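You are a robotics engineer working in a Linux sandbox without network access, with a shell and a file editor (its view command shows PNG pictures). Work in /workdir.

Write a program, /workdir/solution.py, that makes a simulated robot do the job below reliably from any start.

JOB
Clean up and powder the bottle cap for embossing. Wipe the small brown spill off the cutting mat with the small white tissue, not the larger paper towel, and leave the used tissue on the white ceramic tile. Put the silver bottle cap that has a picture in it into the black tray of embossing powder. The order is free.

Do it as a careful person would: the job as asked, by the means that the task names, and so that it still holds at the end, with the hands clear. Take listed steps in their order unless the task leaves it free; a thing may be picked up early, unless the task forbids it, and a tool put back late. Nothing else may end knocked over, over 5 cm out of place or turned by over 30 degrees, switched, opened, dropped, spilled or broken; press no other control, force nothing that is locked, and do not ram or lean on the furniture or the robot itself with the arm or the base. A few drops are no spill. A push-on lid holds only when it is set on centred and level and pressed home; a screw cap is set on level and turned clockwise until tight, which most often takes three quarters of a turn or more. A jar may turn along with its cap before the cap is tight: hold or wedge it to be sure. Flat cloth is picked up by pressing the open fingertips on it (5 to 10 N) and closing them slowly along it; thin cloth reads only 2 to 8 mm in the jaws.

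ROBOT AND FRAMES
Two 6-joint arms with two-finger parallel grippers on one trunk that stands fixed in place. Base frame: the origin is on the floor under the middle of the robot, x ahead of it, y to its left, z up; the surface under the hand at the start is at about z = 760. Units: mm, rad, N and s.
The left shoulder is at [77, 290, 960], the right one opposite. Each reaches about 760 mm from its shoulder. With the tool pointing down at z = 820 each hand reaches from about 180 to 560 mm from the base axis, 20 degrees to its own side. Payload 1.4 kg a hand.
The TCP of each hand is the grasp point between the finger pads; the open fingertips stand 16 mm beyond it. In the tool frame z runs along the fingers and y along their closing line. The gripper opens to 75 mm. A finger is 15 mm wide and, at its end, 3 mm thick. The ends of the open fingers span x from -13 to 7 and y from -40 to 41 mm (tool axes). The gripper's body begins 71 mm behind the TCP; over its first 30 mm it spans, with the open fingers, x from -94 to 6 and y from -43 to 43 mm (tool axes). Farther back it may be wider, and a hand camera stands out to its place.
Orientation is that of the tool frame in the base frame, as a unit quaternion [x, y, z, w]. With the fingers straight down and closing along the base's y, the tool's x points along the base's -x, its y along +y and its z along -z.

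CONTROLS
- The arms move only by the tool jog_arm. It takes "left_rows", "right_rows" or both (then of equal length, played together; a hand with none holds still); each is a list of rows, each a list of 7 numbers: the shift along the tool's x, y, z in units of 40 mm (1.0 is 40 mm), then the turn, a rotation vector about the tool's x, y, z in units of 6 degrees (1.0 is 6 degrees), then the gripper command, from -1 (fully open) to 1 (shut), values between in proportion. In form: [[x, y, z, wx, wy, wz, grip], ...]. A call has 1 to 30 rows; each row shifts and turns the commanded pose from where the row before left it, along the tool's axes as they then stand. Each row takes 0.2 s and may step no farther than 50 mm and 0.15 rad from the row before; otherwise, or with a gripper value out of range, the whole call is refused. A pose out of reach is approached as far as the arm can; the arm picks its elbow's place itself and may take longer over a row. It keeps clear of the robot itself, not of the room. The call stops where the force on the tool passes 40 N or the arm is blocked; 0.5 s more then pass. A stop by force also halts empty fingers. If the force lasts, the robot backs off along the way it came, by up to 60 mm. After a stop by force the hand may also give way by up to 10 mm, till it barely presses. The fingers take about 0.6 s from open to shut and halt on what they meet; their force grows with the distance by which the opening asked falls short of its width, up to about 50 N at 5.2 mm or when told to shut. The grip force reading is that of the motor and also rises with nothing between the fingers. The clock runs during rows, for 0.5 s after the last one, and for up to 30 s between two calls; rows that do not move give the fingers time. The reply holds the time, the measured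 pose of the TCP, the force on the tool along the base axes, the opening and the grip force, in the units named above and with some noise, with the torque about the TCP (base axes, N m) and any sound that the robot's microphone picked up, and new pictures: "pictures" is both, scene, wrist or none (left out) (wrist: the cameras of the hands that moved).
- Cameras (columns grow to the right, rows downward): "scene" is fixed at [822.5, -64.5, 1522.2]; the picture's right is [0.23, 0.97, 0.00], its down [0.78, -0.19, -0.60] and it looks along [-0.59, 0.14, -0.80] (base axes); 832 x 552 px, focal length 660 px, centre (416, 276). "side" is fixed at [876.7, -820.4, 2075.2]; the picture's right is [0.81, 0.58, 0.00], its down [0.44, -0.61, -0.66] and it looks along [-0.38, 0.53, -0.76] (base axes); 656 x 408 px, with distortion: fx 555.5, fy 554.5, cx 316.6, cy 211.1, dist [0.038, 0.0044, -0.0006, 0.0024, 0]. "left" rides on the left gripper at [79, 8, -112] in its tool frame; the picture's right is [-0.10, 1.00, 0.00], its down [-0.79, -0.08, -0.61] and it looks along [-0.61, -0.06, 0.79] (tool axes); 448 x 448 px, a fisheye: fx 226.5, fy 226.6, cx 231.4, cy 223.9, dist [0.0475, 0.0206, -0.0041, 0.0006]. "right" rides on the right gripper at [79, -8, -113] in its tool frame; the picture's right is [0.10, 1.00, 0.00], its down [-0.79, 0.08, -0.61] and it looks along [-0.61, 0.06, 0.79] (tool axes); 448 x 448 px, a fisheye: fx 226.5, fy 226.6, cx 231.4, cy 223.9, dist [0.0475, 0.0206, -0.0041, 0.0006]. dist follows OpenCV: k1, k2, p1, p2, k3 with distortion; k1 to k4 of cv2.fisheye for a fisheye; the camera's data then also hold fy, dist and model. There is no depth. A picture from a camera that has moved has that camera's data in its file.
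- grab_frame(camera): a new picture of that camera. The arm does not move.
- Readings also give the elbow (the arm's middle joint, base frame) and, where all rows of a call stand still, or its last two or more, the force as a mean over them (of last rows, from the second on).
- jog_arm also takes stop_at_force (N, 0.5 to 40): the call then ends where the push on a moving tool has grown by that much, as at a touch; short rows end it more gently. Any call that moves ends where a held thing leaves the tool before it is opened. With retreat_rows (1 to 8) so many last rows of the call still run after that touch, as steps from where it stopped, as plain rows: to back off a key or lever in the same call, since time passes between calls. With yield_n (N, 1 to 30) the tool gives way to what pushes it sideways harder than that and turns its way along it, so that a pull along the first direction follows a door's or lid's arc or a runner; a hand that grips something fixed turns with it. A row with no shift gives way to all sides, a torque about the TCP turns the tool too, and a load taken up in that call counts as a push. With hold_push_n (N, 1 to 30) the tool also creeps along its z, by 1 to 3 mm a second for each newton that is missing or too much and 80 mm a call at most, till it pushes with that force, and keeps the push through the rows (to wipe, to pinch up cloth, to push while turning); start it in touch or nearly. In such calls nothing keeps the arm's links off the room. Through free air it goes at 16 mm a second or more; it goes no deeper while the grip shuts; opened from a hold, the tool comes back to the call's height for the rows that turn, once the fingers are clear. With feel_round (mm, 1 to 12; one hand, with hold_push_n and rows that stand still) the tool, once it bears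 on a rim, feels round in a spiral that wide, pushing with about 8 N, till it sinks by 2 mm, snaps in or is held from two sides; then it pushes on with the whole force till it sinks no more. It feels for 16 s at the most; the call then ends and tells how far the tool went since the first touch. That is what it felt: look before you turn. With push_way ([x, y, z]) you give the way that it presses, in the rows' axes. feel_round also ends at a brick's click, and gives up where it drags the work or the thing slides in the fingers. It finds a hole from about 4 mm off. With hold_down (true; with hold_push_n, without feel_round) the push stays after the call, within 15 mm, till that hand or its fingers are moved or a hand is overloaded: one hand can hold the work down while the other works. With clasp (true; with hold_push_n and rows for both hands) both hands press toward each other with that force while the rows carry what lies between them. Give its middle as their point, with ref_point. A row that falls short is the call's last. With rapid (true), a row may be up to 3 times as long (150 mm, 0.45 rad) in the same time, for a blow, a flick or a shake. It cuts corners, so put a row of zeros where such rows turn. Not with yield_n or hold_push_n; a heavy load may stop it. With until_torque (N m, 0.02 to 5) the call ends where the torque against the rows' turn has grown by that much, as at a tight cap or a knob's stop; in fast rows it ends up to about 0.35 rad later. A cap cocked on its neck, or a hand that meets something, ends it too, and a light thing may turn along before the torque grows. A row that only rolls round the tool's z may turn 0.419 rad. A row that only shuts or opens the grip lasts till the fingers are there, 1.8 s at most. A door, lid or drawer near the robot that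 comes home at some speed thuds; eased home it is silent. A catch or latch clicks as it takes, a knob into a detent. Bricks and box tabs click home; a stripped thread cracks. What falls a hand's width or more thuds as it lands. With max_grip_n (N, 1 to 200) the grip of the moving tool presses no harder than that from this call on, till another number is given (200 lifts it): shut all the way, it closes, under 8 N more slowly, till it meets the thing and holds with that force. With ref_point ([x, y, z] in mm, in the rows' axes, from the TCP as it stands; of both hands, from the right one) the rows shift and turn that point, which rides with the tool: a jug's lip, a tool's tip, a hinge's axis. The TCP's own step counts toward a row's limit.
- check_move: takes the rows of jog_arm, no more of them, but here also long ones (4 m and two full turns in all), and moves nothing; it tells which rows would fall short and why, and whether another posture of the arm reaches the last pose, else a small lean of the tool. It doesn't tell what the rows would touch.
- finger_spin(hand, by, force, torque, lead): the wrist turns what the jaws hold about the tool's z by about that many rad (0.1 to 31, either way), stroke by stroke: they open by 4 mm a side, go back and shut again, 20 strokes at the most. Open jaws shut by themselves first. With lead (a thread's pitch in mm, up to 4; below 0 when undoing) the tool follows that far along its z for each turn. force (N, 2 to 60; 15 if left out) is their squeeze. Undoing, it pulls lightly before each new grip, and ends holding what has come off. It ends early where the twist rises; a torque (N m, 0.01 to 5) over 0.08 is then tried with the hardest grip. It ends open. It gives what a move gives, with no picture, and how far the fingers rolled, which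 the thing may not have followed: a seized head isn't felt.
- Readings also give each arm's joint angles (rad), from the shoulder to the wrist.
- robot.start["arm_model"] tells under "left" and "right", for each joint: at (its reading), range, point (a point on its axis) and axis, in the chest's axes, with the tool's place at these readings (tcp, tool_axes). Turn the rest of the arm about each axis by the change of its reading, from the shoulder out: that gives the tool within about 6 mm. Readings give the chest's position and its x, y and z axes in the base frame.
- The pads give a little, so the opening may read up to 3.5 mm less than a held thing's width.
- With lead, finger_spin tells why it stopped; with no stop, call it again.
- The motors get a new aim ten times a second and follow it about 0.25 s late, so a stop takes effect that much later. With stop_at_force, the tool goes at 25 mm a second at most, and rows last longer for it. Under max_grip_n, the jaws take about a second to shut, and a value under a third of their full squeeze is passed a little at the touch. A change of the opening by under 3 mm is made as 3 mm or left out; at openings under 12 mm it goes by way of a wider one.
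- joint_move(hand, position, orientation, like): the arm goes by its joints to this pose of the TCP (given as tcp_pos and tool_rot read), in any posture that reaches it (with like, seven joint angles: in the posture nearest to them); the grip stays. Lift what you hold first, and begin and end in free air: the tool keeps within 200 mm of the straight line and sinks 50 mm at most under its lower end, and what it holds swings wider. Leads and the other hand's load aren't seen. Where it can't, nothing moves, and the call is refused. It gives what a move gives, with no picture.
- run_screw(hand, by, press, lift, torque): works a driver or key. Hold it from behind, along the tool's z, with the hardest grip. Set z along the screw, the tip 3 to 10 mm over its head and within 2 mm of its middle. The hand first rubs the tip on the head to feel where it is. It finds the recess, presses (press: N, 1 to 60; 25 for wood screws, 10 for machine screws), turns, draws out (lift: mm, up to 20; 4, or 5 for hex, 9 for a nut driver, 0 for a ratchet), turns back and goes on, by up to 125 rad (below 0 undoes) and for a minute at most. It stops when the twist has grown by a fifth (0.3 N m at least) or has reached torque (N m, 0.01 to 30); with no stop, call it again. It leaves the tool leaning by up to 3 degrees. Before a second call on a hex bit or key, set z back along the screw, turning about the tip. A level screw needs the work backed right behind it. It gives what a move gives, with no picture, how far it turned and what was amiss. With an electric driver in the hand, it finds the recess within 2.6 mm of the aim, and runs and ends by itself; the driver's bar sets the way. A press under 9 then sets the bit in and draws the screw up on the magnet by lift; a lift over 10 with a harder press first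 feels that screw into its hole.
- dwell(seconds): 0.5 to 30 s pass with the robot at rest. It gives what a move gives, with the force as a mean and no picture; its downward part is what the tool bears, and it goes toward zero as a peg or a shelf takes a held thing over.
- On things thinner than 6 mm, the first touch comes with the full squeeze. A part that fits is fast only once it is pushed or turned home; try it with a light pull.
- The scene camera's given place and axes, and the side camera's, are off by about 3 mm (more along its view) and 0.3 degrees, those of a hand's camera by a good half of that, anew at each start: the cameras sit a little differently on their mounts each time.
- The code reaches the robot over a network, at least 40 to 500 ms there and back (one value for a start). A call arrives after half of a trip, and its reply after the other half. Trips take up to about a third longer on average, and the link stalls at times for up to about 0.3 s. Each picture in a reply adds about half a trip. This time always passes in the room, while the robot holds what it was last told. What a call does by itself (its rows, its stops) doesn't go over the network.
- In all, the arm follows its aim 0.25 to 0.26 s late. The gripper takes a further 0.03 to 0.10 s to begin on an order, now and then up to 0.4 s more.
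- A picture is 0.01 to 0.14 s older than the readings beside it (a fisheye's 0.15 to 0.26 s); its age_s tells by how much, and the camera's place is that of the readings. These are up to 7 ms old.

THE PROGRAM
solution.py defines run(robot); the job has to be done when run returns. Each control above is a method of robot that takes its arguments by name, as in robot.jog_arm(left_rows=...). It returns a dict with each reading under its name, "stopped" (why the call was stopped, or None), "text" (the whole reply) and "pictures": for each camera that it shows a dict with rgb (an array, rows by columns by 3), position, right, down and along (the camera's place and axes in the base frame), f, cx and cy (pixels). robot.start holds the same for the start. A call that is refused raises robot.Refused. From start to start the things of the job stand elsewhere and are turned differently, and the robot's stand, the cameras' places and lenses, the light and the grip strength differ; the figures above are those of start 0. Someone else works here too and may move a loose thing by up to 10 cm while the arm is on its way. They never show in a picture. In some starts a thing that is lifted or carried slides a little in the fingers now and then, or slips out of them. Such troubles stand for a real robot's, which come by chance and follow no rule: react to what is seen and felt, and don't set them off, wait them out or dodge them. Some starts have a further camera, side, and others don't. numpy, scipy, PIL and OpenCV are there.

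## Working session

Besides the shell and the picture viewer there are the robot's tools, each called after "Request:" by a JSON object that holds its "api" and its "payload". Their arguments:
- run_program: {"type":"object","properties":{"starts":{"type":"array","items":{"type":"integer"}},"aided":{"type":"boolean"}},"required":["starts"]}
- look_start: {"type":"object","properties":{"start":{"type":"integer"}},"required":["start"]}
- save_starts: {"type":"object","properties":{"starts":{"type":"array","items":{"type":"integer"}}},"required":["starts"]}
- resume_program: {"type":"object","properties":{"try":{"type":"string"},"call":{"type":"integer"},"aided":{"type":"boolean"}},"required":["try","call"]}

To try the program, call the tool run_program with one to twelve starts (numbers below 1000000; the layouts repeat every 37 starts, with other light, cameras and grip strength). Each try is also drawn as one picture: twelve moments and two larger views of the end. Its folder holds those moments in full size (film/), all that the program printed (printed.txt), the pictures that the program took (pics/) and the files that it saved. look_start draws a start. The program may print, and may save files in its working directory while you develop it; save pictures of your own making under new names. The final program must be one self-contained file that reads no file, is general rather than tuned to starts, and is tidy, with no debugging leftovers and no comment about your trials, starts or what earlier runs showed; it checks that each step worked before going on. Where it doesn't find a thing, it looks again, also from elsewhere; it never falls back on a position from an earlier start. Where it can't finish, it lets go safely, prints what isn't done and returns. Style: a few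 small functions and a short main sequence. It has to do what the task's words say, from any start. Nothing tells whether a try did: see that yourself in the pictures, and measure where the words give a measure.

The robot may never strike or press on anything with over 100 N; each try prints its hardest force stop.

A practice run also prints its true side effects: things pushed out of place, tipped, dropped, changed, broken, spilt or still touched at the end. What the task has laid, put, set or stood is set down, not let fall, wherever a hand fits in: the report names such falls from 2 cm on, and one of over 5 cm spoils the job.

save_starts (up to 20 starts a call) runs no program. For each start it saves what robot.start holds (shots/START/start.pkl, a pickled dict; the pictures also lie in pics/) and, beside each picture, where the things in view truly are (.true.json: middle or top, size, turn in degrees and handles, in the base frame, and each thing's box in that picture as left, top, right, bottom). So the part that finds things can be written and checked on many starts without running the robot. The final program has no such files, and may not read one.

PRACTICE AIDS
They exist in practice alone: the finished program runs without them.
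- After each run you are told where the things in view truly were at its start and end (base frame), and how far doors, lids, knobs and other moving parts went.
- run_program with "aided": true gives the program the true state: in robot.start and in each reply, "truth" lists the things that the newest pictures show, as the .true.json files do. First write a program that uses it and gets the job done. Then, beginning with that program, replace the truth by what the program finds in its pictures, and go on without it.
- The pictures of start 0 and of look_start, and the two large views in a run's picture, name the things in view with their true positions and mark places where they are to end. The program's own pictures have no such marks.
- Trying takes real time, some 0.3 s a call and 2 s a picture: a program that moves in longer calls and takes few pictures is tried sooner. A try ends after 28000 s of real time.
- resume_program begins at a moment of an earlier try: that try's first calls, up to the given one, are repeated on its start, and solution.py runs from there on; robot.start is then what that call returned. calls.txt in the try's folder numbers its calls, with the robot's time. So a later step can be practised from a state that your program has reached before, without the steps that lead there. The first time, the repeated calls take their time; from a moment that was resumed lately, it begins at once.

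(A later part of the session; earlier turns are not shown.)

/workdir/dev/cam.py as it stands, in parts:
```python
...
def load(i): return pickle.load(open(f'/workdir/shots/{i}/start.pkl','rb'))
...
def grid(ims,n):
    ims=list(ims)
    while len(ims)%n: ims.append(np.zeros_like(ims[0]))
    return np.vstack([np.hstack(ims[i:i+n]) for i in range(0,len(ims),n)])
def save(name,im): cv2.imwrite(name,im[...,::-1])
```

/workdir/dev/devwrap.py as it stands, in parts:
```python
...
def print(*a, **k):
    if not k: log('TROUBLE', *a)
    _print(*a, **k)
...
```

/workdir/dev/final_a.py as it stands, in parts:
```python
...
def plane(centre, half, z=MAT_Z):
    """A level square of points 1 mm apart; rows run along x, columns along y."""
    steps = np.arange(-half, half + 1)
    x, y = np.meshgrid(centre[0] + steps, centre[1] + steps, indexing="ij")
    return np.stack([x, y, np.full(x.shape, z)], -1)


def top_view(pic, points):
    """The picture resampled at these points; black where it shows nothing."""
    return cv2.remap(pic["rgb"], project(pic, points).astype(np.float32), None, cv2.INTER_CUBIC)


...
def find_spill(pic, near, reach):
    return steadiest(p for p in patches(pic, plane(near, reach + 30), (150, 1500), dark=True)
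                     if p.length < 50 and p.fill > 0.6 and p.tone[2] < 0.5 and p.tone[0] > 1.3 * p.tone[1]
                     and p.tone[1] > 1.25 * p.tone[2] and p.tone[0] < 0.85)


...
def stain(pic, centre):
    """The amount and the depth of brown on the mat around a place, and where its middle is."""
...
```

Request:
{"api": "run_program", "payload": {"starts": [300,301,302,303,304,305,306,307,308,309,310,311]}}

```text
start 300: the program ran to its end; ended at 263 s after 147 calls; force stops 0; side effects: none; picture: runs/074_start300/film.png
truly, at the start (base frame, mm): small tissue middle [615.0, -139.0, 763.0], its own corners [[579.0, -129.0, 762.0], [596.0, -171.0, 762.0], [651.0, -149.0, 762.0], [635.0, -107.0, 762.0]], 100% lying open; ceramic tile top [350.0, -200.0, 767.0], turned -93.0 degrees; picture bottle cap middle [618.0, -24.0, 764.0], turned -93.0 degrees; powder tray middle [542.0, 111.0, 783.0], turned 139.0 degrees; ceramic tile middle [350.0, -200.0, 763.0], turned -90.0 degrees; punch lever middle [638.0, -322.0, 797.0], turned to -0.0 degrees (shut 0.0, open 14.0); circle punch middle [633.0, -293.0, 787.0], turned 78.0 degrees; tweezers middle [528.0, -508.0, 764.0], turned 0.0 degrees; tweezers leaf middle [530.0, -514.0, 764.0], turned to -0.0 degrees (shut 0.0, open 5.0); blank bottle cap middle [687.0, -322.0, 776.0], turned -90.0 degrees
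truly, at the end (base frame, mm): small tissue middle [352.0, -198.0, 769.0], its own corners [[332.0, -190.0, 767.0], [336.0, -204.0, 767.0], [366.0, -199.0, 767.0], [362.0, -189.0, 767.0]], 29% lying open; ceramic tile top [350.0, -200.0, 767.0], turned -93.0 degrees; picture bottle cap middle [548.0, 97.0, 774.0], turned -80.0 degrees; powder tray middle [542.0, 111.0, 783.0], turned 139.0 degrees
truly, parts that move: punch lever turns from 0 (shut) to 14 (open) degrees: -0 at the start, -0 to -0 on the way, -0 at the end; tweezers leaf turns from 0 (shut) to 5 (open) degrees: -0 at the start, -0 to -0 on the way, -0 at the end; lighter safety switch slides from 0 (shut) to 5 (open) mm: 0 at the start, 0 to 0 on the way, 0 at the end; lighter trigger slides from 0 (shut) to 8 (open) mm: -0 at the start, -0 to -0 on the way, -0 at the end

start 301: the program ran to its end; ended at 322 s after 175 calls; force stops 0; side effects: none; picture: runs/074_start301/film.png
truly, at the start (base frame, mm): small tissue middle [565.0, -139.0, 763.0], its own corners [[529.0, -129.0, 762.0], [546.0, -171.0, 762.0], [601.0, -149.0, 762.0], [585.0, -107.0, 762.0]], 100% lying open; ceramic tile top [300.0, -200.0, 767.0], turned -93.0 degrees; picture bottle cap middle [550.0, -178.0, 764.0], turned 56.0 degrees; powder tray middle [529.0, 149.0, 783.0], turned 95.0 degrees; ceramic tile middle [300.0, -200.0, 763.0], turned -90.0 degrees; punch lever middle [588.0, -322.0, 797.0], turned to -0.0 degrees (shut 0.0, open 14.0); circle punch middle [583.0, -293.0, 787.0], turned 78.0 degrees; tweezers middle [478.0, -508.0, 764.0], turned 0.0 degrees; tweezers leaf middle [480.0, -514.0, 764.0], turned to -0.0 degrees (shut 0.0, open 5.0); blank bottle cap middle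 [637.0, -322.0, 776.0], turned -90.0 degrees; wooden block middle [670.0, -336.0, 768.0], turned -12.0 degrees; ink pad lid middle [662.0, -98.0, 775.0], turned 59.0 degrees
truly, at the end (base frame, mm): small tissue middle [300.0, -201.0, 769.0], its own corners [[284.0, -200.0, 770.0], [291.0, -219.0, 767.0], [325.0, -194.0, 767.0], [304.0, -186.0, 767.0]], 35% lying open; ceramic tile top [300.0, -200.0, 767.0], turned -93.0 degrees; picture bottle cap middle [522.0, 135.0, 774.0], turned 94.0 degrees; powder tray middle [529.0, 149.0, 783.0], turned 95.0 degrees
truly, parts that move: punch lever turns from 0 (shut) to 14 (open) degrees: -0 at the start, -0 to -0 on the way, -0 at the end; tweezers leaf turns from 0 (shut) to 5 (open) degrees: -0 at the start, -0 to -0 on the way, -0 at the end; heat tool switch slides from 0 (shut) to 12 (open) mm: 0 at the start, 0 to 0 on the way, 0 at the end; lighter safety switch slides from 0 (shut) to 5 (open) mm: 0 at the start, 0 to 0 on the way, 0 at the end; lighter trigger slides from 0 (shut) to 8 (open) mm: -0 at the start, -0 to -0 on the way, -0 at the end

start 302: the program ran to its end; ended at 346 s after 175 calls; force stops 0; side effects: none; picture: runs/074_start302/film.png
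truly, at the start (base frame, mm): small tissue middle [565.0, -38.0, 763.0], its own corners [[529.0, -29.0, 762.0], [546.0, -71.0, 763.0], [601.0, -47.0, 762.0], [584.0, -6.0, 762.0]], 100% lying open; ceramic tile top [300.0, -100.0, 767.0], turned -93.0 degrees; picture bottle cap middle [574.0, -75.0, 764.0], turned -139.0 degrees; powder tray middle [469.0, 235.0, 783.0], turned 166.0 degrees; ceramic tile middle [300.0, -100.0, 763.0], turned -90.0 degrees; punch lever middle [588.0, -222.0, 797.0], turned to -0.0 degrees (shut 0.0, open 14.0); circle punch middle [583.0, -193.0, 787.0], turned 78.0 degrees; tweezers middle [478.0, -408.0, 764.0], turned 0.0 degrees; blank bottle cap middle [637.0, -222.0, 776.0], turned -90.0 degrees; tweezers leaf middle [480.0, -414.0, 764.0], turned to -0.0 degrees (shut 0.0, open 5.0); ink pad lid middle [662.0, 2.0, 775.0], turned 59.0 degrees; embossing ink pad middle [662.0, 2.0, 768.0], turned 59.0 degrees; wooden block middle [670.0, -236.0, 768.0], turned -12.0 degrees
truly, at the end (base frame, mm): small tissue middle [303.0, -103.0, 769.0], its own corners [[283.0, -107.0, 767.0], [305.0, -120.0, 767.0], [324.0, -91.0, 772.0], [298.0, -85.0, 767.0]], 35% lying open; ceramic tile top [300.0, -100.0, 767.0], turned -93.0 degrees; picture bottle cap middle [463.0, 234.0, 774.0], turned -115.0 degrees; powder tray middle [469.0, 235.0, 783.0], turned 166.0 degrees
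truly, parts that move: punch lever turns from 0 (shut) to 14 (open) degrees: -0 at the start, -0 to -0 on the way, -0 at the end; tweezers leaf turns from 0 (shut) to 5 (open) degrees: -0 at the start, -0 to -0 on the way, -0 at the end; heat tool switch slides from 0 (shut) to 12 (open) mm: 0 at the start, 0 to 0 on the way, 0 at the end; lighter safety switch slides from 0 (shut) to 5 (open) mm: 0 at the start, 0 to 0 on the way, 0 at the end; lighter trigger slides from 0 (shut) to 8 (open) mm: -0 at the start, -0 to -0 on the way, -0 at the end

start 303: the program ran to its end; ended at 277 s after 131 calls; force stops 0; side effects: picture bottle cap was let fall 4 cm into its place; picture: runs/074_start303/film.png
truly, at the start (base frame, mm): small tissue middle [565.0, -89.0, 763.0], its own corners [[529.0, -79.0, 762.0], [546.0, -121.0, 762.0], [601.0, -99.0, 762.0], [585.0, -57.0, 762.0]], 100% lying open; ceramic tile top [300.0, -150.0, 767.0], turned -93.0 degrees; picture bottle cap middle [548.0, -15.0, 764.0], turned 6.0 degrees; powder tray middle [463.0, 224.0, 783.0], turned -88.0 degrees; ceramic tile middle [300.0, -150.0, 763.0], turned -90.0 degrees; punch lever middle [588.0, -272.0, 797.0], turned to -0.0 degrees (shut 0.0, open 14.0); circle punch middle [583.0, -243.0, 787.0], turned 78.0 degrees; tweezers middle [478.0, -458.0, 764.0], turned 0.0 degrees; tweezers leaf middle [480.0, -464.0, 764.0], turned to -0.0 degrees (shut 0.0, open 5.0); blank bottle cap middle [637.0, -272.0, 776.0], turned -90.0 degrees; ink pad lid middle [662.0, -48.0, 775.0], turned 59.0 degrees; embossing ink pad middle [662.0, -48.0, 768.0], turned 59.0 degrees
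truly, at the end (base frame, mm): small tissue middle [307.0, -167.0, 771.0], its own corners [[300.0, -179.0, 767.0], [305.0, -183.0, 781.0], [328.0, -158.0, 767.0], [306.0, -154.0, 767.0]], 25% lying open; ceramic tile top [300.0, -150.0, 767.0], turned -93.0 degrees; picture bottle cap middle [439.0, 177.0, 774.0], turned 80.0 degrees; powder tray middle [463.0, 224.0, 783.0], turned -88.0 degrees
truly, parts that move: punch lever turns from 0 (shut) to 14 (open) degrees: -0 at the start, -0 to -0 on the way, -0 at the end; tweezers leaf turns from 0 (shut) to 5 (open) degrees: -0 at the start, -0 to -0 on the way, -0 at the end; heat tool switch slides from 0 (shut) to 12 (open) mm: 0 at the start, 0 to 0 on the way, 0 at the end; lighter safety switch slides from 0 (shut) to 5 (open) mm: 0 at the start, 0 to 0 on the way, 0 at the end; lighter trigger slides from 0 (shut) to 8 (open) mm: -0 at the start, -0 to -0 on the way, -0 at the end
Trying again: the cap is not in the fingers

start 304: the program ran to its end; ended at 360 s after 193 calls; force stops 0; side effects: none; picture: runs/074_start304/film.png
truly, at the start (base frame, mm): small tissue middle [565.0, -89.0, 763.0], its own corners [[529.0, -79.0, 762.0], [546.0, -121.0, 762.0], [601.0, -99.0, 762.0], [585.0, -57.0, 762.0]], 100% lying open; ceramic tile top [300.0, -150.0, 767.0], turned -93.0 degrees; picture bottle cap middle [535.0, 70.0, 764.0], turned -95.0 degrees; powder tray middle [470.0, 241.0, 783.0], turned 121.0 degrees; ceramic tile middle [300.0, -150.0, 763.0], turned -90.0 degrees; circle punch middle [583.0, -243.0, 787.0], turned 78.0 degrees; punch lever middle [588.0, -272.0, 797.0], turned to -0.0 degrees (shut 0.0, open 14.0); blank bottle cap middle [637.0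, -272.0, 776.0], turned -90.0 degrees; tweezers middle [478.0, -458.0, 764.0], turned 0.0 degrees; tweezers leaf middle [480.0, -464.0, 764.0], turned to -0.0 degrees (shut 0.0, open 5.0); teaspoon middle [502.0, 420.0, 768.0], turned 0.0 degrees; ink pad lid middle [662.0, -48.0, 775.0], turned 59.0 degrees; embossing ink pad middle [662.0, -48.0, 768.0], turned 59.0 degrees
truly, at the end (base frame, mm): small tissue middle [305.0, -176.0, 769.0], its own corners [[302.0, -178.0, 768.0], [312.0, -173.0, 771.0], [304.0, -164.0, 767.0], [301.0, -175.0, 767.0]], 13% lying open; ceramic tile top [300.0, -150.0, 767.0], turned -93.0 degrees; picture bottle cap middle [464.0, 241.0, 774.0], turned -123.0 degrees; powder tray middle [470.0, 241.0, 783.0], turned 121.0 degrees
truly, parts that move: punch lever turns from 0 (shut) to 14 (open) degrees: -0 at the start, -0 to -0 on the way, -0 at the end; tweezers leaf turns from 0 (shut) to 5 (open) degrees: -0 at the start, -0 to -0 on the way, -0 at the end; heat tool switch slides from 0 (shut) to 12 (open) mm: 0 at the start, 0 to 0 on the way, 0 at the end; lighter safety switch slides from 0 (shut) to 5 (open) mm: 0 at the start, 0 to 0 on the way, 0 at the end; lighter trigger slides from 0 (shut) to 8 (open) mm: -0 at the start, -0 to -0 on the way, -0 at the end
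Trying again: the cap is no longer where it was
Trying again: the cap is no longer where it was

start 305: the program ran to its end; ended at 296 s after 138 calls; force stops 0; side effects: none; picture: runs/074_start305/film.png
truly, at the start (base frame, mm): small tissue middle [565.0, -139.0, 763.0], its own corners [[529.0, -129.0, 762.0], [546.0, -171.0, 762.0], [601.0, -149.0, 762.0], [585.0, -107.0, 762.0]], 100% lying open; ceramic tile top [300.0, -200.0, 767.0], turned -93.0 degrees; picture bottle cap middle [538.0, -173.0, 764.0], turned 48.0 degrees; powder tray middle [493.0, 101.0, 783.0], turned 112.0 degrees; ceramic tile middle [300.0, -200.0, 763.0], turned -90.0 degrees
truly, at the end (base frame, mm): small tissue middle [304.0, -205.0, 769.0], its own corners [[284.0, -202.0, 767.0], [293.0, -225.0, 767.0], [324.0, -202.0, 767.0], [312.0, -191.0, 767.0]], 35% lying open; ceramic tile top [300.0, -200.0, 767.0], turned -93.0 degrees; picture bottle cap middle [500.0, 99.0, 774.0], turned 87.0 degrees; powder tray middle [493.0, 101.0, 783.0], turned 112.0 degrees
truly, parts that move: tweezers leaf turns from 0 (shut) to 5 (open) degrees: -0 at the start, -0 to -0 on the way, -0 at the end; punch lever turns from 0 (shut) to 14 (open) degrees: -0 at the start, -0 to -0 on the way, -0 at the end; heat tool switch slides from 0 (shut) to 12 (open) mm: 0 at the start, 0 to 0 on the way, 0 at the end; lighter safety switch slides from 0 (shut) to 5 (open) mm: 0 at the start, 0 to 0 on the way, 0 at the end; lighter trigger slides from 0 (shut) to 8 (open) mm: -0 at the start, -0 to -0 on the way, -0 at the end

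start 306: the program ran to its end; ended at 349 s after 172 calls; force stops 0; side effects: none; picture: runs/074_start306/film.png
truly, at the start (base frame, mm): small tissue middle [565.0, -139.0, 763.0], its own corners [[529.0, -129.0, 762.0], [546.0, -171.0, 762.0], [601.0, -149.0, 762.0], [585.0, -107.0, 762.0]], 100% lying open; ceramic tile top [300.0, -200.0, 767.0], turned -93.0 degrees; picture bottle cap middle [545.0, -175.0, 764.0], turned 119.0 degrees; powder tray middle [473.0, 168.0, 783.0], turned 49.0 degrees; ceramic tile middle [300.0, -200.0, 763.0], turned -90.0 degrees; punch lever middle [588.0, -322.0, 797.0], turned to -0.0 degrees (shut 0.0, open 14.0); circle punch middle [583.0, -293.0, 787.0], turned 78.0 degrees; tweezers middle [478.0, -508.0, 764.0], turned 0.0 degrees; tweezers leaf middle [480.0, -514.0, 764.0], turned to -0.0 degrees (shut 0.0, open 5.0); blank bottle cap middle [637.0, -322.0, 776.0], turned -90.0 degrees
truly, at the end (base frame, mm): small tissue middle [303.0, -205.0, 769.0], its own corners [[277.0, -208.0, 767.0], [302.0, -216.0, 768.0], [324.0, -197.0, 771.0], [306.0, -185.0, 767.0]], 35% lying open; ceramic tile top [300.0, -200.0, 767.0], turned -93.0 degrees; picture bottle cap middle [475.0, 169.0, 774.0], turned -178.0 degrees; powder tray middle [473.0, 168.0, 783.0], turned 49.0 degrees
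truly, parts that move: punch lever turns from 0 (shut) to 14 (open) degrees: -0 at the start, -0 to -0 on the way, -0 at the end; tweezers leaf turns from 0 (shut) to 5 (open) degrees: -0 at the start, -0 to -0 on the way, -0 at the end; heat tool switch slides from 0 (shut) to 12 (open) mm: 0 at the start, 0 to 0 on the way, 0 at the end; lighter safety switch slides from 0 (shut) to 5 (open) mm: 0 at the start, 0 to 0 on the way, 0 at the end; lighter trigger slides from 0 (shut) to 8 (open) mm: -0 at the start, -0 to -0 on the way, -0 at the end
Trying again: the cap is not in the fingers

start 307: the program ran to its end; ended at 309 s after 143 calls; force stops 0; side effects: none; picture: runs/074_start307/film.png
truly, at the start (base frame, mm): small tissue middle [615.0, -39.0, 763.0], its own corners [[579.0, -29.0, 762.0], [596.0, -71.0, 762.0], [651.0, -49.0, 762.0], [635.0, -7.0, 762.0]], 100% lying open; ceramic tile top [350.0, -100.0, 767.0], turned -93.0 degrees; picture bottle cap middle [525.0, 86.0, 764.0], turned 19.0 degrees; powder tray middle [537.0, 297.0, 783.0], turned -172.0 degrees; ceramic tile middle [350.0, -100.0, 763.0], turned -90.0 degrees; teaspoon middle [552.0, 470.0, 768.0], turned 0.0 degrees; circle punch middle [633.0, -193.0, 787.0], turned 78.0 degrees; punch lever middle [639.0, -222.0, 797.0], turned to -0.0 degrees (shut 0.0, open 14.0)
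truly, at the end (base frame, mm): small tissue middle [363.0, -104.0, 769.0], its own corners [[353.0, -121.0, 769.0], [372.0, -112.0, 767.0], [367.0, -83.0, 767.0], [352.0, -97.0, 769.0]], 29% lying open; ceramic tile top [350.0, -100.0, 767.0], turned -93.0 degrees; picture bottle cap middle [534.0, 290.0, 774.0], turned 45.0 degrees; powder tray middle [537.0, 297.0, 783.0], turned -172.0 degrees
truly, parts that move: punch lever turns from 0 (shut) to 14 (open) degrees: -0 at the start, -0 to -0 on the way, -0 at the end; tweezers leaf turns from 0 (shut) to 5 (open) degrees: -0 at the start, -0 to -0 on the way, -0 at the end; heat tool switch slides from 0 (shut) to 12 (open) mm: 0 at the start, 0 to 0 on the way, 0 at the end; lighter safety switch slides from 0 (shut) to 5 (open) mm: 0 at the start, 0 to 0 on the way, 0 at the end; lighter trigger slides from 0 (shut) to 8 (open) mm: -0 at the start, -0 to -0 on the way, -0 at the end

start 308: the program ran to its end; ended at 300 s after 151 calls; force stops 0; side effects: none; picture: runs/074_start308/film.png
truly, at the start (base frame, mm): small tissue middle [565.0, -89.0, 763.0], its own corners [[529.0, -79.0, 762.0], [546.0, -121.0, 762.0], [601.0, -99.0, 762.0], [585.0, -57.0, 762.0]], 100% lying open; ceramic tile top [300.0, -150.0, 767.0], turned -93.0 degrees; picture bottle cap middle [483.0, 54.0, 764.0], turned -156.0 degrees; powder tray middle [455.0, 223.0, 783.0], turned 78.0 degrees; ceramic tile middle [300.0, -150.0, 763.0], turned -90.0 degrees; punch lever middle [588.0, -272.0, 797.0], turned to -0.0 degrees (shut 0.0, open 14.0); circle punch middle [583.0, -243.0, 787.0], turned 78.0 degrees; tweezers middle [478.0, -458.0, 764.0], turned 0.0 degrees; tweezers leaf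 middle [480.0, -464.0, 764.0], turned to -0.0 degrees (shut 0.0, open 5.0); teaspoon middle [502.0, 420.0, 768.0], turned 0.0 degrees; ink pad lid middle [662.0, -48.0, 775.0], turned 59.0 degrees; embossing ink pad middle [662.0, -48.0, 768.0], turned 59.0 degrees
truly, at the end (base frame, mm): small tissue middle [299.0, -151.0, 768.0], its own corners [[281.0, -149.0, 767.0], [291.0, -166.0, 767.0], [316.0, -147.0, 767.0], [305.0, -136.0, 767.0]], 30% lying open; ceramic tile top [300.0, -150.0, 767.0], turned -93.0 degrees; picture bottle cap middle [444.0, 216.0, 774.0], turned -113.0 degrees; powder tray middle [455.0, 223.0, 783.0], turned 78.0 degrees
truly, parts that move: punch lever turns from 0 (shut) to 14 (open) degrees: -0 at the start, -0 to -0 on the way, -0 at the end; tweezers leaf turns from 0 (shut) to 5 (open) degrees: -0 at the start, -0 to -0 on the way, -0 at the end; heat tool switch slides from 0 (shut) to 12 (open) mm: 0 at the start, 0 to 0 on the way, 0 at the end; lighter trigger slides from 0 (shut) to 8 (open) mm: -0 at the start, -0 to -0 on the way, -0 at the end; lighter safety switch slides from 0 (shut) to 5 (open) mm: 0 at the start, 0 to 0 on the way, 0 at the end
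Trying again: the cap is no longer where it was

start 309: the program ran to its end; ended at 260 s after 131 calls; force stops 0; side effects: none; picture: runs/074_start309/film.png
truly, at the start (base frame, mm): small tissue middle [565.0, -139.0, 763.0], its own corners [[529.0, -129.0, 762.0], [546.0, -171.0, 762.0], [601.0, -149.0, 762.0], [585.0, -107.0, 762.0]], 100% lying open; ceramic tile top [300.0, -200.0, 767.0], turned -93.0 degrees; picture bottle cap middle [509.0, -43.0, 764.0], turned 138.0 degrees; powder tray middle [481.0, 161.0, 783.0], turned 125.0 degrees; ceramic tile middle [300.0, -200.0, 763.0], turned -90.0 degrees; circle punch middle [583.0, -293.0, 787.0], turned 78.0 degrees; punch lever middle [588.0, -322.0, 797.0], turned to -0.0 degrees (shut 0.0, open 14.0)
truly, at the end (base frame, mm): small tissue middle [302.0, -198.0, 769.0], its own corners [[282.0, -192.0, 774.0], [291.0, -215.0, 767.0], [317.0, -198.0, 769.0], [309.0, -187.0, 768.0]], 34% lying open; ceramic tile top [300.0, -200.0, 767.0], turned -93.0 degrees; picture bottle cap middle [472.0, 157.0, 774.0], turned 154.0 degrees; powder tray middle [481.0, 161.0, 783.0], turned 125.0 degrees
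truly, parts that move: punch lever turns from 0 (shut) to 14 (open) degrees: -0 at the start, -0 to -0 on the way, -0 at the end; tweezers leaf turns from 0 (shut) to 5 (open) degrees: -0 at the start, -0 to -0 on the way, -0 at the end; heat tool switch slides from 0 (shut) to 12 (open) mm: 0 at the start, 0 to 0 on the way, 0 at the end; lighter safety switch slides from 0 (shut) to 5 (open) mm: 0 at the start, 0 to 0 on the way, 0 at the end; lighter trigger slides from 0 (shut) to 8 (open) mm: -0 at the start, -0 to -0 on the way, -0 at the end

start 310: the program ran to its end; ended at 395 s after 216 calls; force stops 0; side effects: none; picture: runs/074_start310/film.png
truly, at the start (base frame, mm): small tissue middle [615.0, -139.0, 763.0], its own corners [[579.0, -129.0, 762.0], [596.0, -171.0, 762.0], [651.0, -149.0, 762.0], [635.0, -107.0, 762.0]], 100% lying open; ceramic tile top [350.0, -200.0, 767.0], turned -93.0 degrees; picture bottle cap middle [597.0, -179.0, 764.0], turned -131.0 degrees; powder tray middle [573.0, 163.0, 783.0], turned -85.0 degrees; ceramic tile middle [350.0, -200.0, 763.0], turned -90.0 degrees; punch lever middle [638.0, -322.0, 797.0], turned to -0.0 degrees (shut 0.0, open 14.0); circle punch middle [633.0, -293.0, 787.0], turned 78.0 degrees; tweezers middle [528.0, -508.0, 764.0], turned 0.0 degrees; tweezers leaf middle [530.0, -514.0, 764.0], turned to -0.0 degrees (shut 0.0, open 5.0); blank bottle cap middle [687.0, -322.0, 776.0], turned -90.0 degrees
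truly, at the end (base frame, mm): small tissue middle [347.0, -207.0, 769.0], its own corners [[329.0, -207.0, 774.0], [338.0, -214.0, 767.0], [359.0, -206.0, 767.0], [351.0, -197.0, 769.0]], 27% lying open; ceramic tile top [350.0, -200.0, 767.0], turned -93.0 degrees; picture bottle cap middle [562.0, 165.0, 774.0], turned -80.0 degrees; powder tray middle [567.0, 178.0, 783.0], turned -91.0 degrees
truly, parts that move: punch lever turns from 0 (shut) to 14 (open) degrees: -0 at the start, -0 to -0 on the way, -0 at the end; tweezers leaf turns from 0 (shut) to 5 (open) degrees: -0 at the start, -0 to -0 on the way, -0 at the end; lighter safety switch slides from 0 (shut) to 5 (open) mm: 0 at the start, 0 to 0 on the way, 0 at the end; lighter trigger slides from 0 (shut) to 8 (open) mm: -0 at the start, -0 to -0 on the way, -0 at the end
Trying again: the cap is no longer where it was

start 311: the program ran to its end; ended at 282 s after 155 calls; force stops 0; side effects: none; picture: runs/074_start311/film.png
truly, at the start (base frame, mm): small tissue middle [565.0, -89.0, 763.0], its own corners [[529.0, -79.0, 762.0], [546.0, -121.0, 762.0], [601.0, -99.0, 762.0], [585.0, -57.0, 762.0]], 100% lying open; ceramic tile top [300.0, -150.0, 767.0], turned -93.0 degrees; picture bottle cap middle [469.0, 56.0, 764.0], turned 60.0 degrees; powder tray middle [493.0, 248.0, 783.0], turned 153.0 degrees; ceramic tile middle [300.0, -150.0, 763.0], turned -90.0 degrees; punch lever middle [588.0, -272.0, 797.0], turned to -0.0 degrees (shut 0.0, open 14.0); circle punch middle [583.0, -243.0, 787.0], turned 78.0 degrees; tweezers middle [478.0, -458.0, 764.0], turned 0.0 degrees; blank bottle cap middle [637.0, -272.0, 776.0], turned -90.0 degrees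; teaspoon middle [502.0, 420.0, 768.0], turned 0.0 degrees; tweezers leaf middle [480.0, -464.0, 764.0], turned to -0.0 degrees (shut 0.0, open 5.0); ink pad lid middle [662.0, -48.0, 775.0], turned 59.0 degrees; embossing ink pad middle [662.0, -48.0, 768.0], turned 59.0 degrees
truly, at the end (base frame, mm): small tissue middle [302.0, -152.0, 769.0], its own corners [[285.0, -155.0, 767.0], [298.0, -169.0, 767.0], [319.0, -139.0, 767.0], [308.0, -135.0, 771.0]], 28% lying open; ceramic tile top [300.0, -150.0, 767.0], turned -93.0 degrees; picture bottle cap middle [476.0, 244.0, 774.0], turned 97.0 degrees; powder tray middle [493.0, 248.0, 783.0], turned 153.0 degrees
truly, parts that move: punch lever turns from 0 (shut) to 14 (open) degrees: -0 at the start, -0 to -0 on the way, -0 at the end; tweezers leaf turns from 0 (shut) to 5 (open) degrees: -0 at the start, -0 to -0 on the way, -0 at the end; heat tool switch slides from 0 (shut) to 12 (open) mm: 0 at the start, 0 to 0 on the way, 0 at the end; lighter safety switch slides from 0 (shut) to 5 (open) mm: 0 at the start, 0 to 0 on the way, 0 at the end; lighter trigger slides from 0 (shut) to 8 (open) mm: -0 at the start, -0 to -0 on the way, -0 at the end
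Trying again: the cap is no longer where it was
```

```bash
cd /workdir; ls runs/074_start310 runs/074_start310/film runs/074_start310/pics | head -90; cat dev/ev.sh; cat dev/full.py | head -40
```

```text
runs/074_start310:
calls.txt
film
film.png
pics
printed.txt
solution.py

runs/074_start310/film:
00_0s.png
01_13s.png
02_33s.png
03_66s.png
04_91s.png
05_117s.png
06_153s.png
07_171s.png
08_210s.png
09_277s.png
10_333s.png
11_395s.png

runs/074_start310/pics:
000_left.json
000_left.png
000_right.json
000_right.png
000_scene.json
000_scene.png
000_side.json
000_side.png
007_scene.json
007_scene.png
008_left.json
008_left.png
009_right.json
009_right.png
010_scene.json
010_scene.png
014_right.json
014_right.png
018_scene.json
018_scene.png
019_side.json
019_side.png
023_right.json
023_right.png
027_scene.json
027_scene.png
031_right.json
031_right.png
035_scene.json
035_scene.png
040_right.json
040_right.png
042_right.json
042_right.png
055_right.json
055_right.png
057_right.json
057_right.png
071_right.json
071_right.png
088_right.json
088_right.png
091_right.json
091_right.png
100_right.json
100_right.png
103_right.json
103_right.png
107_scene.json
107_scene.png
110_left.json
110_left.png
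114_scene.json
114_scene.png
115_scene.json
115_scene.png
116_side.json
116_side.png
120_right.json
120_right.png
123_scene.json
123_scene.png
127_right.json
127_right.png
130_right.json
130_right.png
143_right.json
# events of a run
for d in /workdir/runs/$1_start*; do echo "== ${d##*/}: $(grep -hE '^(RES|TROUBLE|cream|red|Traceback|target)' $d/log.txt | sed -E "s@ \[[^]]*\] lead@ lead@; s@ offset.*@@; s@TROUBLE Trying again:@!!@" | cut -c1-70 | tr '\n' '|' | cut -c1-${2:-400})"; done
from cam import *
import sys
ims=[]
for a in sys.argv[2:]:
    s,ks=a.split(':')
    L=pickle.load(open(f'../runs/{sys.argv[1]}_start{s}/log.pkl','rb'))
    for k in ks.split(','):
        tag,n,p,R,r=L[int(k)-1]
        im=r['pictures'][n]['rgb']
        im=cv2.resize(im,(416,276)) if n in('scene','side') else im[20:296,16:432].copy()
        cv2.putText(im,f'{s}:{k} {tag}',(3,18),0,0.5,(255,255,0),1); ims.append(im)
save('h.png',grid(ims,3))
```

View /workdir/runs/074_start310/film.png

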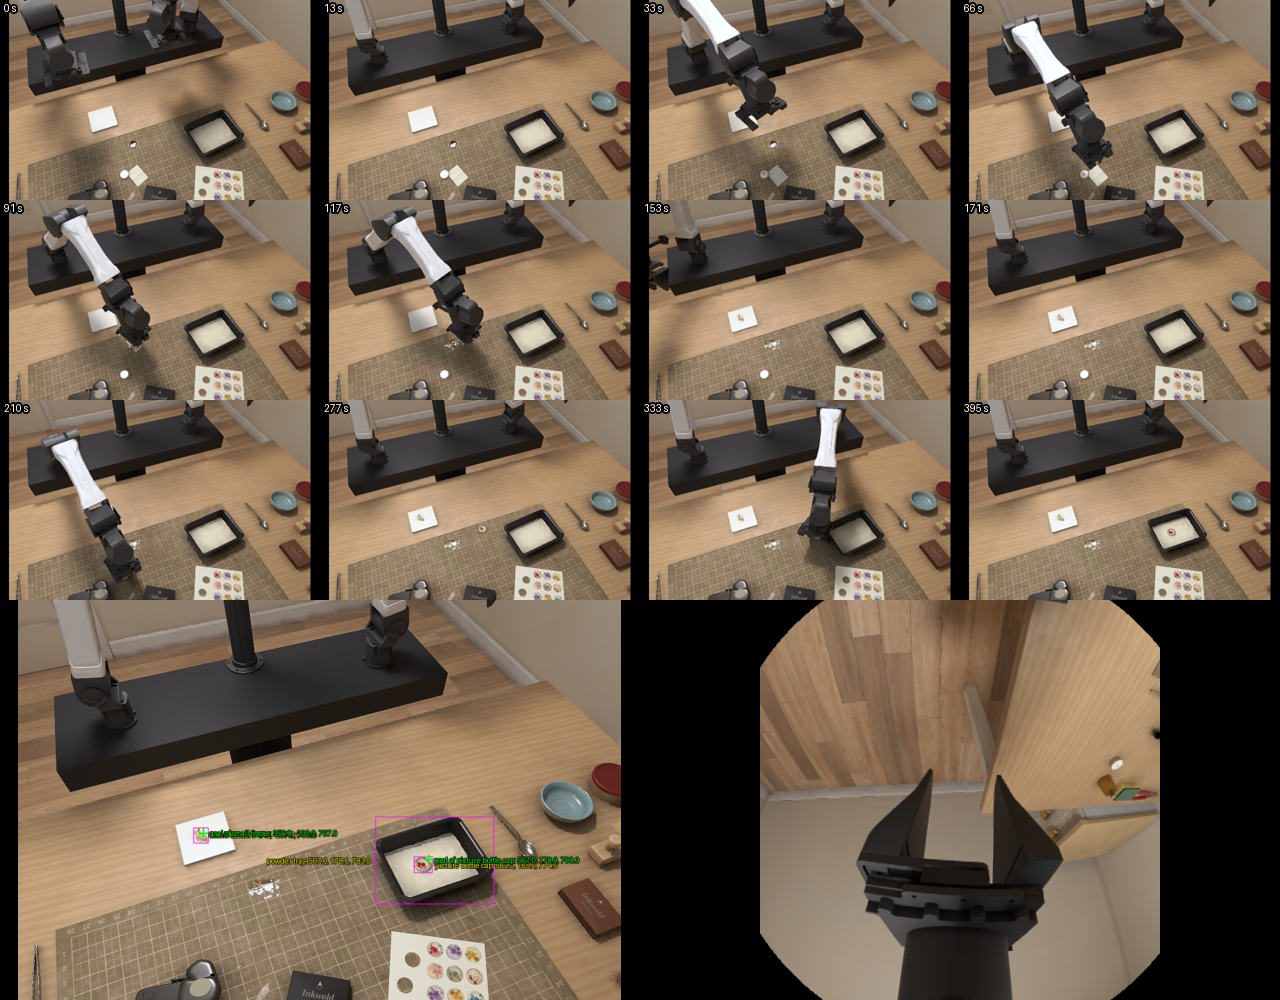

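```bash
cd /workdir/runs/074_start310; ls pics/*.png | sed 's@pics/@@' | tr '\n' ' '; echo; sed -n 150,220p calls.txt | cut -c1-170; ls /workdir/dev; cat /workdir/dev/cam.py
```

```text
000_left.png 000_right.png 000_scene.png 000_side.png 007_scene.png 008_left.png 009_right.png 010_scene.png 014_right.png 018_scene.png 019_side.png 023_right.png 027_scene.png 031_right.png 035_scene.png 040_right.png 042_right.png 055_right.png 057_right.png 071_right.png 088_right.png 091_right.png 100_right.png 103_right.png 107_scene.png 110_left.png 114_scene.png 115_scene.png 116_side.png 120_right.png 123_scene.png 127_right.png 130_right.png 143_right.png 158_left.png 162_scene.png 165_left.png 169_scene.png 173_left.png 175_left.png 180_left.png 183_scene.png 186_left.png 189_scene.png 193_left.png 196_left.png 229_left.png 247_left.png 
150 292.5 s grab_frame
151 296.4 s jog_arm
152 299.5 s jog_arm
153 299.6 s grab_frame
154 302.7 s jog_arm
155 307.1 s jog_arm
156 307.2 s grab_frame
157 311.9 s jog_arm
158 315.1 s jog_arm
159 315.2 s grab_frame
160 318.4 s jog_arm
161 322.8 s jog_arm
162 324.2 s jog_arm
163 324.3 s grab_frame
164 326.0 s jog_arm
165 326.8 s jog_arm
166 326.9 s grab_frame
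167 328.2 s jog_arm
168 329.2 s jog_arm
169 330.0 s jog_arm
170 330.8 s jog_arm
171 331.6 s jog_arm
172 333.3 s jog_arm
173 334.5 s jog_arm
174 335.7 s jog_arm
175 336.7 s jog_arm
176 337.7 s jog_arm
177 338.7 s jog_arm
178 339.7 s jog_arm
179 340.7 s jog_arm
180 341.6 s jog_arm
181 343.2 s jog_arm
182 344.4 s jog_arm
183 345.6 s jog_arm
184 346.6 s jog_arm
185 347.4 s jog_arm
186 348.2 s jog_arm
187 349.1 s jog_arm
188 350.7 s jog_arm
189 351.9 s jog_arm
190 355.9 s jog_arm
191 357.3 s jog_arm
192 358.7 s jog_arm
193 359.9 s jog_arm
194 362.2 s jog_arm
195 365.0 s jog_arm
196 365.8 s jog_arm
197 365.9 s grab_frame
198 368.3 s jog_arm
199 369.1 s jog_arm
200 369.9 s jog_arm
201 370.8 s jog_arm
202 372.6 s jog_arm
203 374.4 s jog_arm
204 376.2 s jog_arm
205 377.4 s jog_arm
206 378.2 s jog_arm
207 379.2 s jog_arm
208 380.2 s jog_arm
209 383.1 s jog_arm
210 384.9 s jog_arm
211 385.9 s jog_arm
212 387.1 s jog_arm
213 388.3 s jog_arm
214 388.4 s grab_frame
215 392.3 s jog_arm
216 395.3 s jog_arm
build.sh
callat.py
cam.py
cm.py
det.py
devwrap.py
df.py
e1.py
e10.py
e11.py
e2.py
e3.py
e4.py
e5.py
e6.py
e7.py
e8.py
e9.py
ev.sh
final_a.py
full.py
gl.py
gl2.py
grips.py
h.png
h2.png
hs.py
hs2.py
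kin.py
lib.py
m.py
m0.png
m1.py
m12.png
m16.png
m2.py
m4.png
m8.png
mk.py
old
p_det.py
p_det_old.py
p_hand.py
p_hand_old.py
p_head.py
reg0.py
show.py
sp.py
sq.py
t1.py
t2.py
t3.py
t4.py
t43.py
t44.py
t45.py
t46.py
t47.py
t48.py
t49.py
t5.py
t50.py
t51.py
t52.py
t53.py
t54.py
t55.py
t56.py
t57.py
t58.py
t59.py
t6.py
t60.py
t61.py
t62.py
t63.py
t64.py
t65.pkl
t65.py
t66.py
t67.py
t68.pkl
t68.py
t69.py
t69_0max.pkl
t69_0pow.pkl
t69_10max.pkl
t69_10pow.pkl
t69_4max.pkl
t69_4pow.pkl
t69_6max.pkl
t69_6pow.pkl
t69d.pkl
t7.py
t70.pkl
t70.py
t71.py
t72.py
t73.py
tab.py
tabv.py
tdet.py
tdet0.py
tflip.py
tlock.py
top_a.png
top_b.png
tops.py
treg.py
tst.py
ttile.py
twad.py
twad2.py
vis.py
vol.py
wad.py
wv.py
wv2.py
wv3.py
x10.py
x11.py
x12.py
x13.py
x14.py
x14b.py
x15.py
x16.py
x17.py
x18.py
x19.py
x2.py
x20.py
x21.py
x3.py
x4.py
x5.py
x6.py
x6b.py
x7.py
x7b.py
x8.py
x9.py
xa.py
xb.py
xd.py
xlib.py
xw.py
z.py
z0.png
zt.py
zt2.py
import cv2, numpy as np, pickle, json, glob
def project(pic, P):
    d=np.asarray(P,float)-pic['position']
    x,y,z=d@pic['right'],d@pic['down'],d@pic['along']
    k=pic.get('dist'); fy=pic.get('fy',pic['f'])
    if pic.get('model')=='fisheye':
        r=np.hypot(x,y)+1e-9; t=np.arctan2(r,z); t2=t*t
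        s=t*(1+t2*(k[0]+t2*(k[1]+t2*(k[2]+t2*k[3]))))/r
        u,v=x*s,y*s
    else:
        z=np.maximum(z,1e-3); u,v=x/z,y/z
        if k is not None:
            r2=u*u+v*v; s=1+r2*(k[0]+r2*(k[1]+r2*k[4]))
            u,v=u*s+2*k[2]*u*v+k[3]*(r2+2*u*u), v*s+k[2]*(r2+2*v*v)+2*k[3]*u*v
    return np.stack([pic['cx']+pic['f']*u,pic['cy']+fy*v],-1)
def top(pic,x0,x1,y0,y1,z=762,s=1.0):
    X,Y=np.meshgrid(np.arange(x0,x1,1/s),np.arange(y0,y1,1/s),indexing='ij')
    uv=project(pic,np.stack([X,Y,np.full_like(X,z)],-1)).astype(np.float32)
    return cv2.remap(pic['rgb'],uv[...,0],uv[...,1],cv2.INTER_CUBIC)
def load(i): return pickle.load(open(f'/workdir/shots/{i}/start.pkl','rb'))
def truth(i):
    T={}
    for f in glob.glob(f'/workdir/shots/{i}/pics/*.true.json'):
        for t in json.load(open(f))['things']:
            if 'centre' in t: T[t['name']]=t
    return T
def grid(ims,n):
    ims=list(ims)
    while len(ims)%n: ims.append(np.zeros_like(ims[0]))
    return np.vstack([np.hstack(ims[i:i+n]) for i in range(0,len(ims),n)])
def save(name,im): cv2.imwrite(name,im[...,::-1])
```

```bash
cd /workdir/dev; python3 - <<'E'
from cam import *
d='../runs/074_start310/'
ims=[]
for n in ['183_scene','189_scene']:
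    ims.append(cv2.resize(cv2.imread(d+f'pics/{n}.png')[250:552,280:732,::-1],(448,300)))
ims.append(cv2.resize(cv2.imread(d+'film/10_333s.png')[...,::-1],None,fx=1,fy=1))
im=ims[-1]; h,w=im.shape[:2]; print(h,w)
ims[-1]=cv2.resize(im[int(h*.45):,int(w*.34):int(w*.88)],(448,300))
for n in ['193_left','196_left','229_left']:
    ims.append(cv2.imread(d+f'pics/{n}.png')[:300,:,::-1])
save('h.png',grid(ims,3))
E
```

```text
400 640
```

View /workdir/dev/h.png

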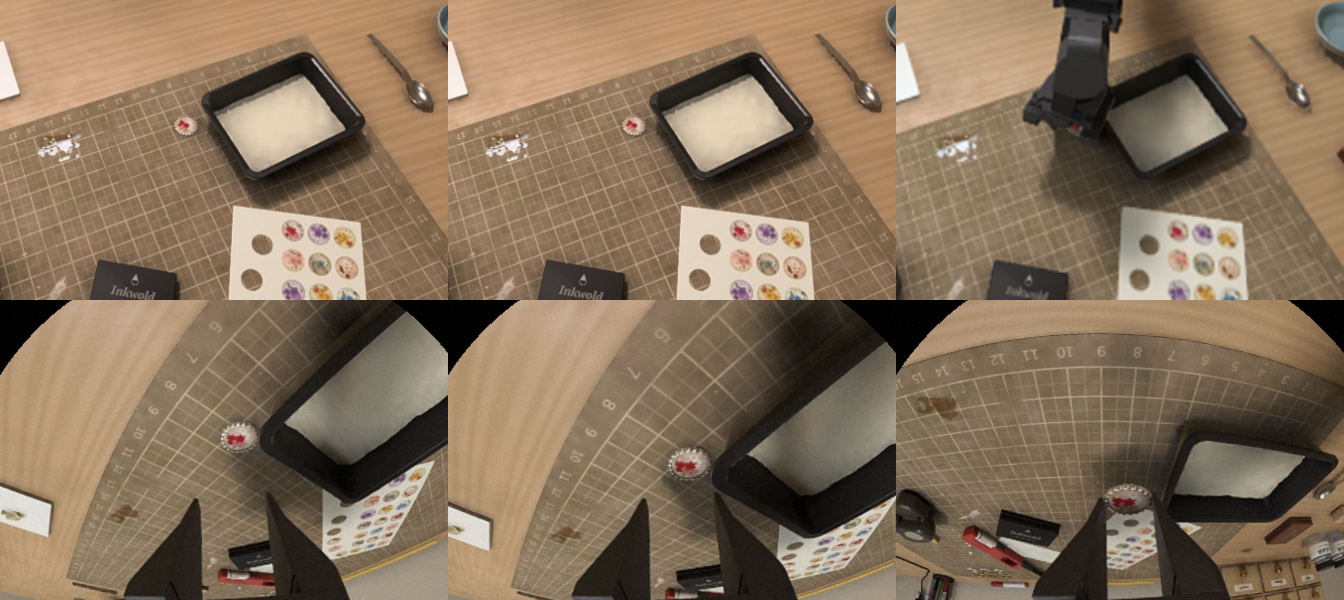

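```bash
cd /workdir/dev; cat > ba.py <<'E'
import sys,glob,json,cv2,numpy as np
sys.path.insert(0,'/workdir/dev')
import final_a as S
from cam import grid,save
def pic(f):
    j=json.load(open(f.replace('.png','.json')))
    p={k:(np.array(v,float) if isinstance(v,list) else v) for k,v in j.items()}
    p['rgb']=cv2.imread(f)[...,::-1].copy(); return p
ims=[]
for d in sorted(glob.glob(f'../runs/{sys.argv[1]}_start*')):
    fs=sorted(glob.glob(d+'/pics/*_scene.png'))
    a,b=pic(fs[1]),pic(fs[-1])
    sp=S.find_spill(a,S.MIDDLE,S.ANYWHERE)
    if sp is None: print(d,'no spill'); continue
    v=[cv2.resize(S.top_view(p,S.plane(sp.at,55)),(200,200),interpolation=cv2.INTER_CUBIC) for p in (a,b)]
    m=[S.stain(p,sp.at)[0] for p in (a,b)]
    print(d[-12:],sp.at.round(),m[0].round(2),m[1].round(2),(m[1]/m[0]).round(2))
    im=np.hstack(v); cv2.putText(im,d[-3:],(3,18),0,0.6,(255,255,0),1); ims.append(im)
save('h.png',grid(ims,3))
E
python3 ba.py 074; head -c 600 ../runs/074_start300/pics/000_scene.json
```

```text
074_start300 [ 495. -127.  762.] [720.98   1.38] [155.54   0.29] [0.22 0.21]
074_start301 [ 449. -112.  762.] [769.43   1.41] [212.07   0.41] [0.28 0.29]
074_start302 [452. -16. 762.] [743.67   1.39] [119.01   0.39] [0.16 0.28]
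074_start303 [448. -68. 762.] [634.71   1.32] [170.13   0.35] [0.27 0.27]
074_start304 [444. -75. 762.] [712.48   1.41] [97.97  0.32] [0.14 0.23]
074_start305 [ 453. -122.  762.] [608.15   1.35] [162.25   0.38] [0.27 0.28]
074_start306 [ 448. -124.  762.] [483.99   1.31] [114.21   0.34] [0.24 0.26]
074_start307 [491. -17. 762.] [691.33   1.31] [140.77   0.36] [0.2  0.28]
../runs/074_start308 no spill
074_start309 [ 451. -123.  762.] [664.19   1.32] [138.5    0.31] [0.21 0.24]
074_start310 [ 497. -121.  762.] [107.42   0.85] [33.25  0.24] [0.31 0.28]
074_start311 [449. -65. 762.] [836.44   1.63] [243.46   0.46] [0.29 0.28]
{"position": [711.9, 393.3, 1517.5], "right": [-0.826, 0.5637, 0.0], "down": [0.4322, 0.6333, -0.6419], "along": [-0.3618, -0.5302, -0.7668], "f": 725.9, "cx": 416.0, "cy": 276.0, "age_s": 0.055}
```

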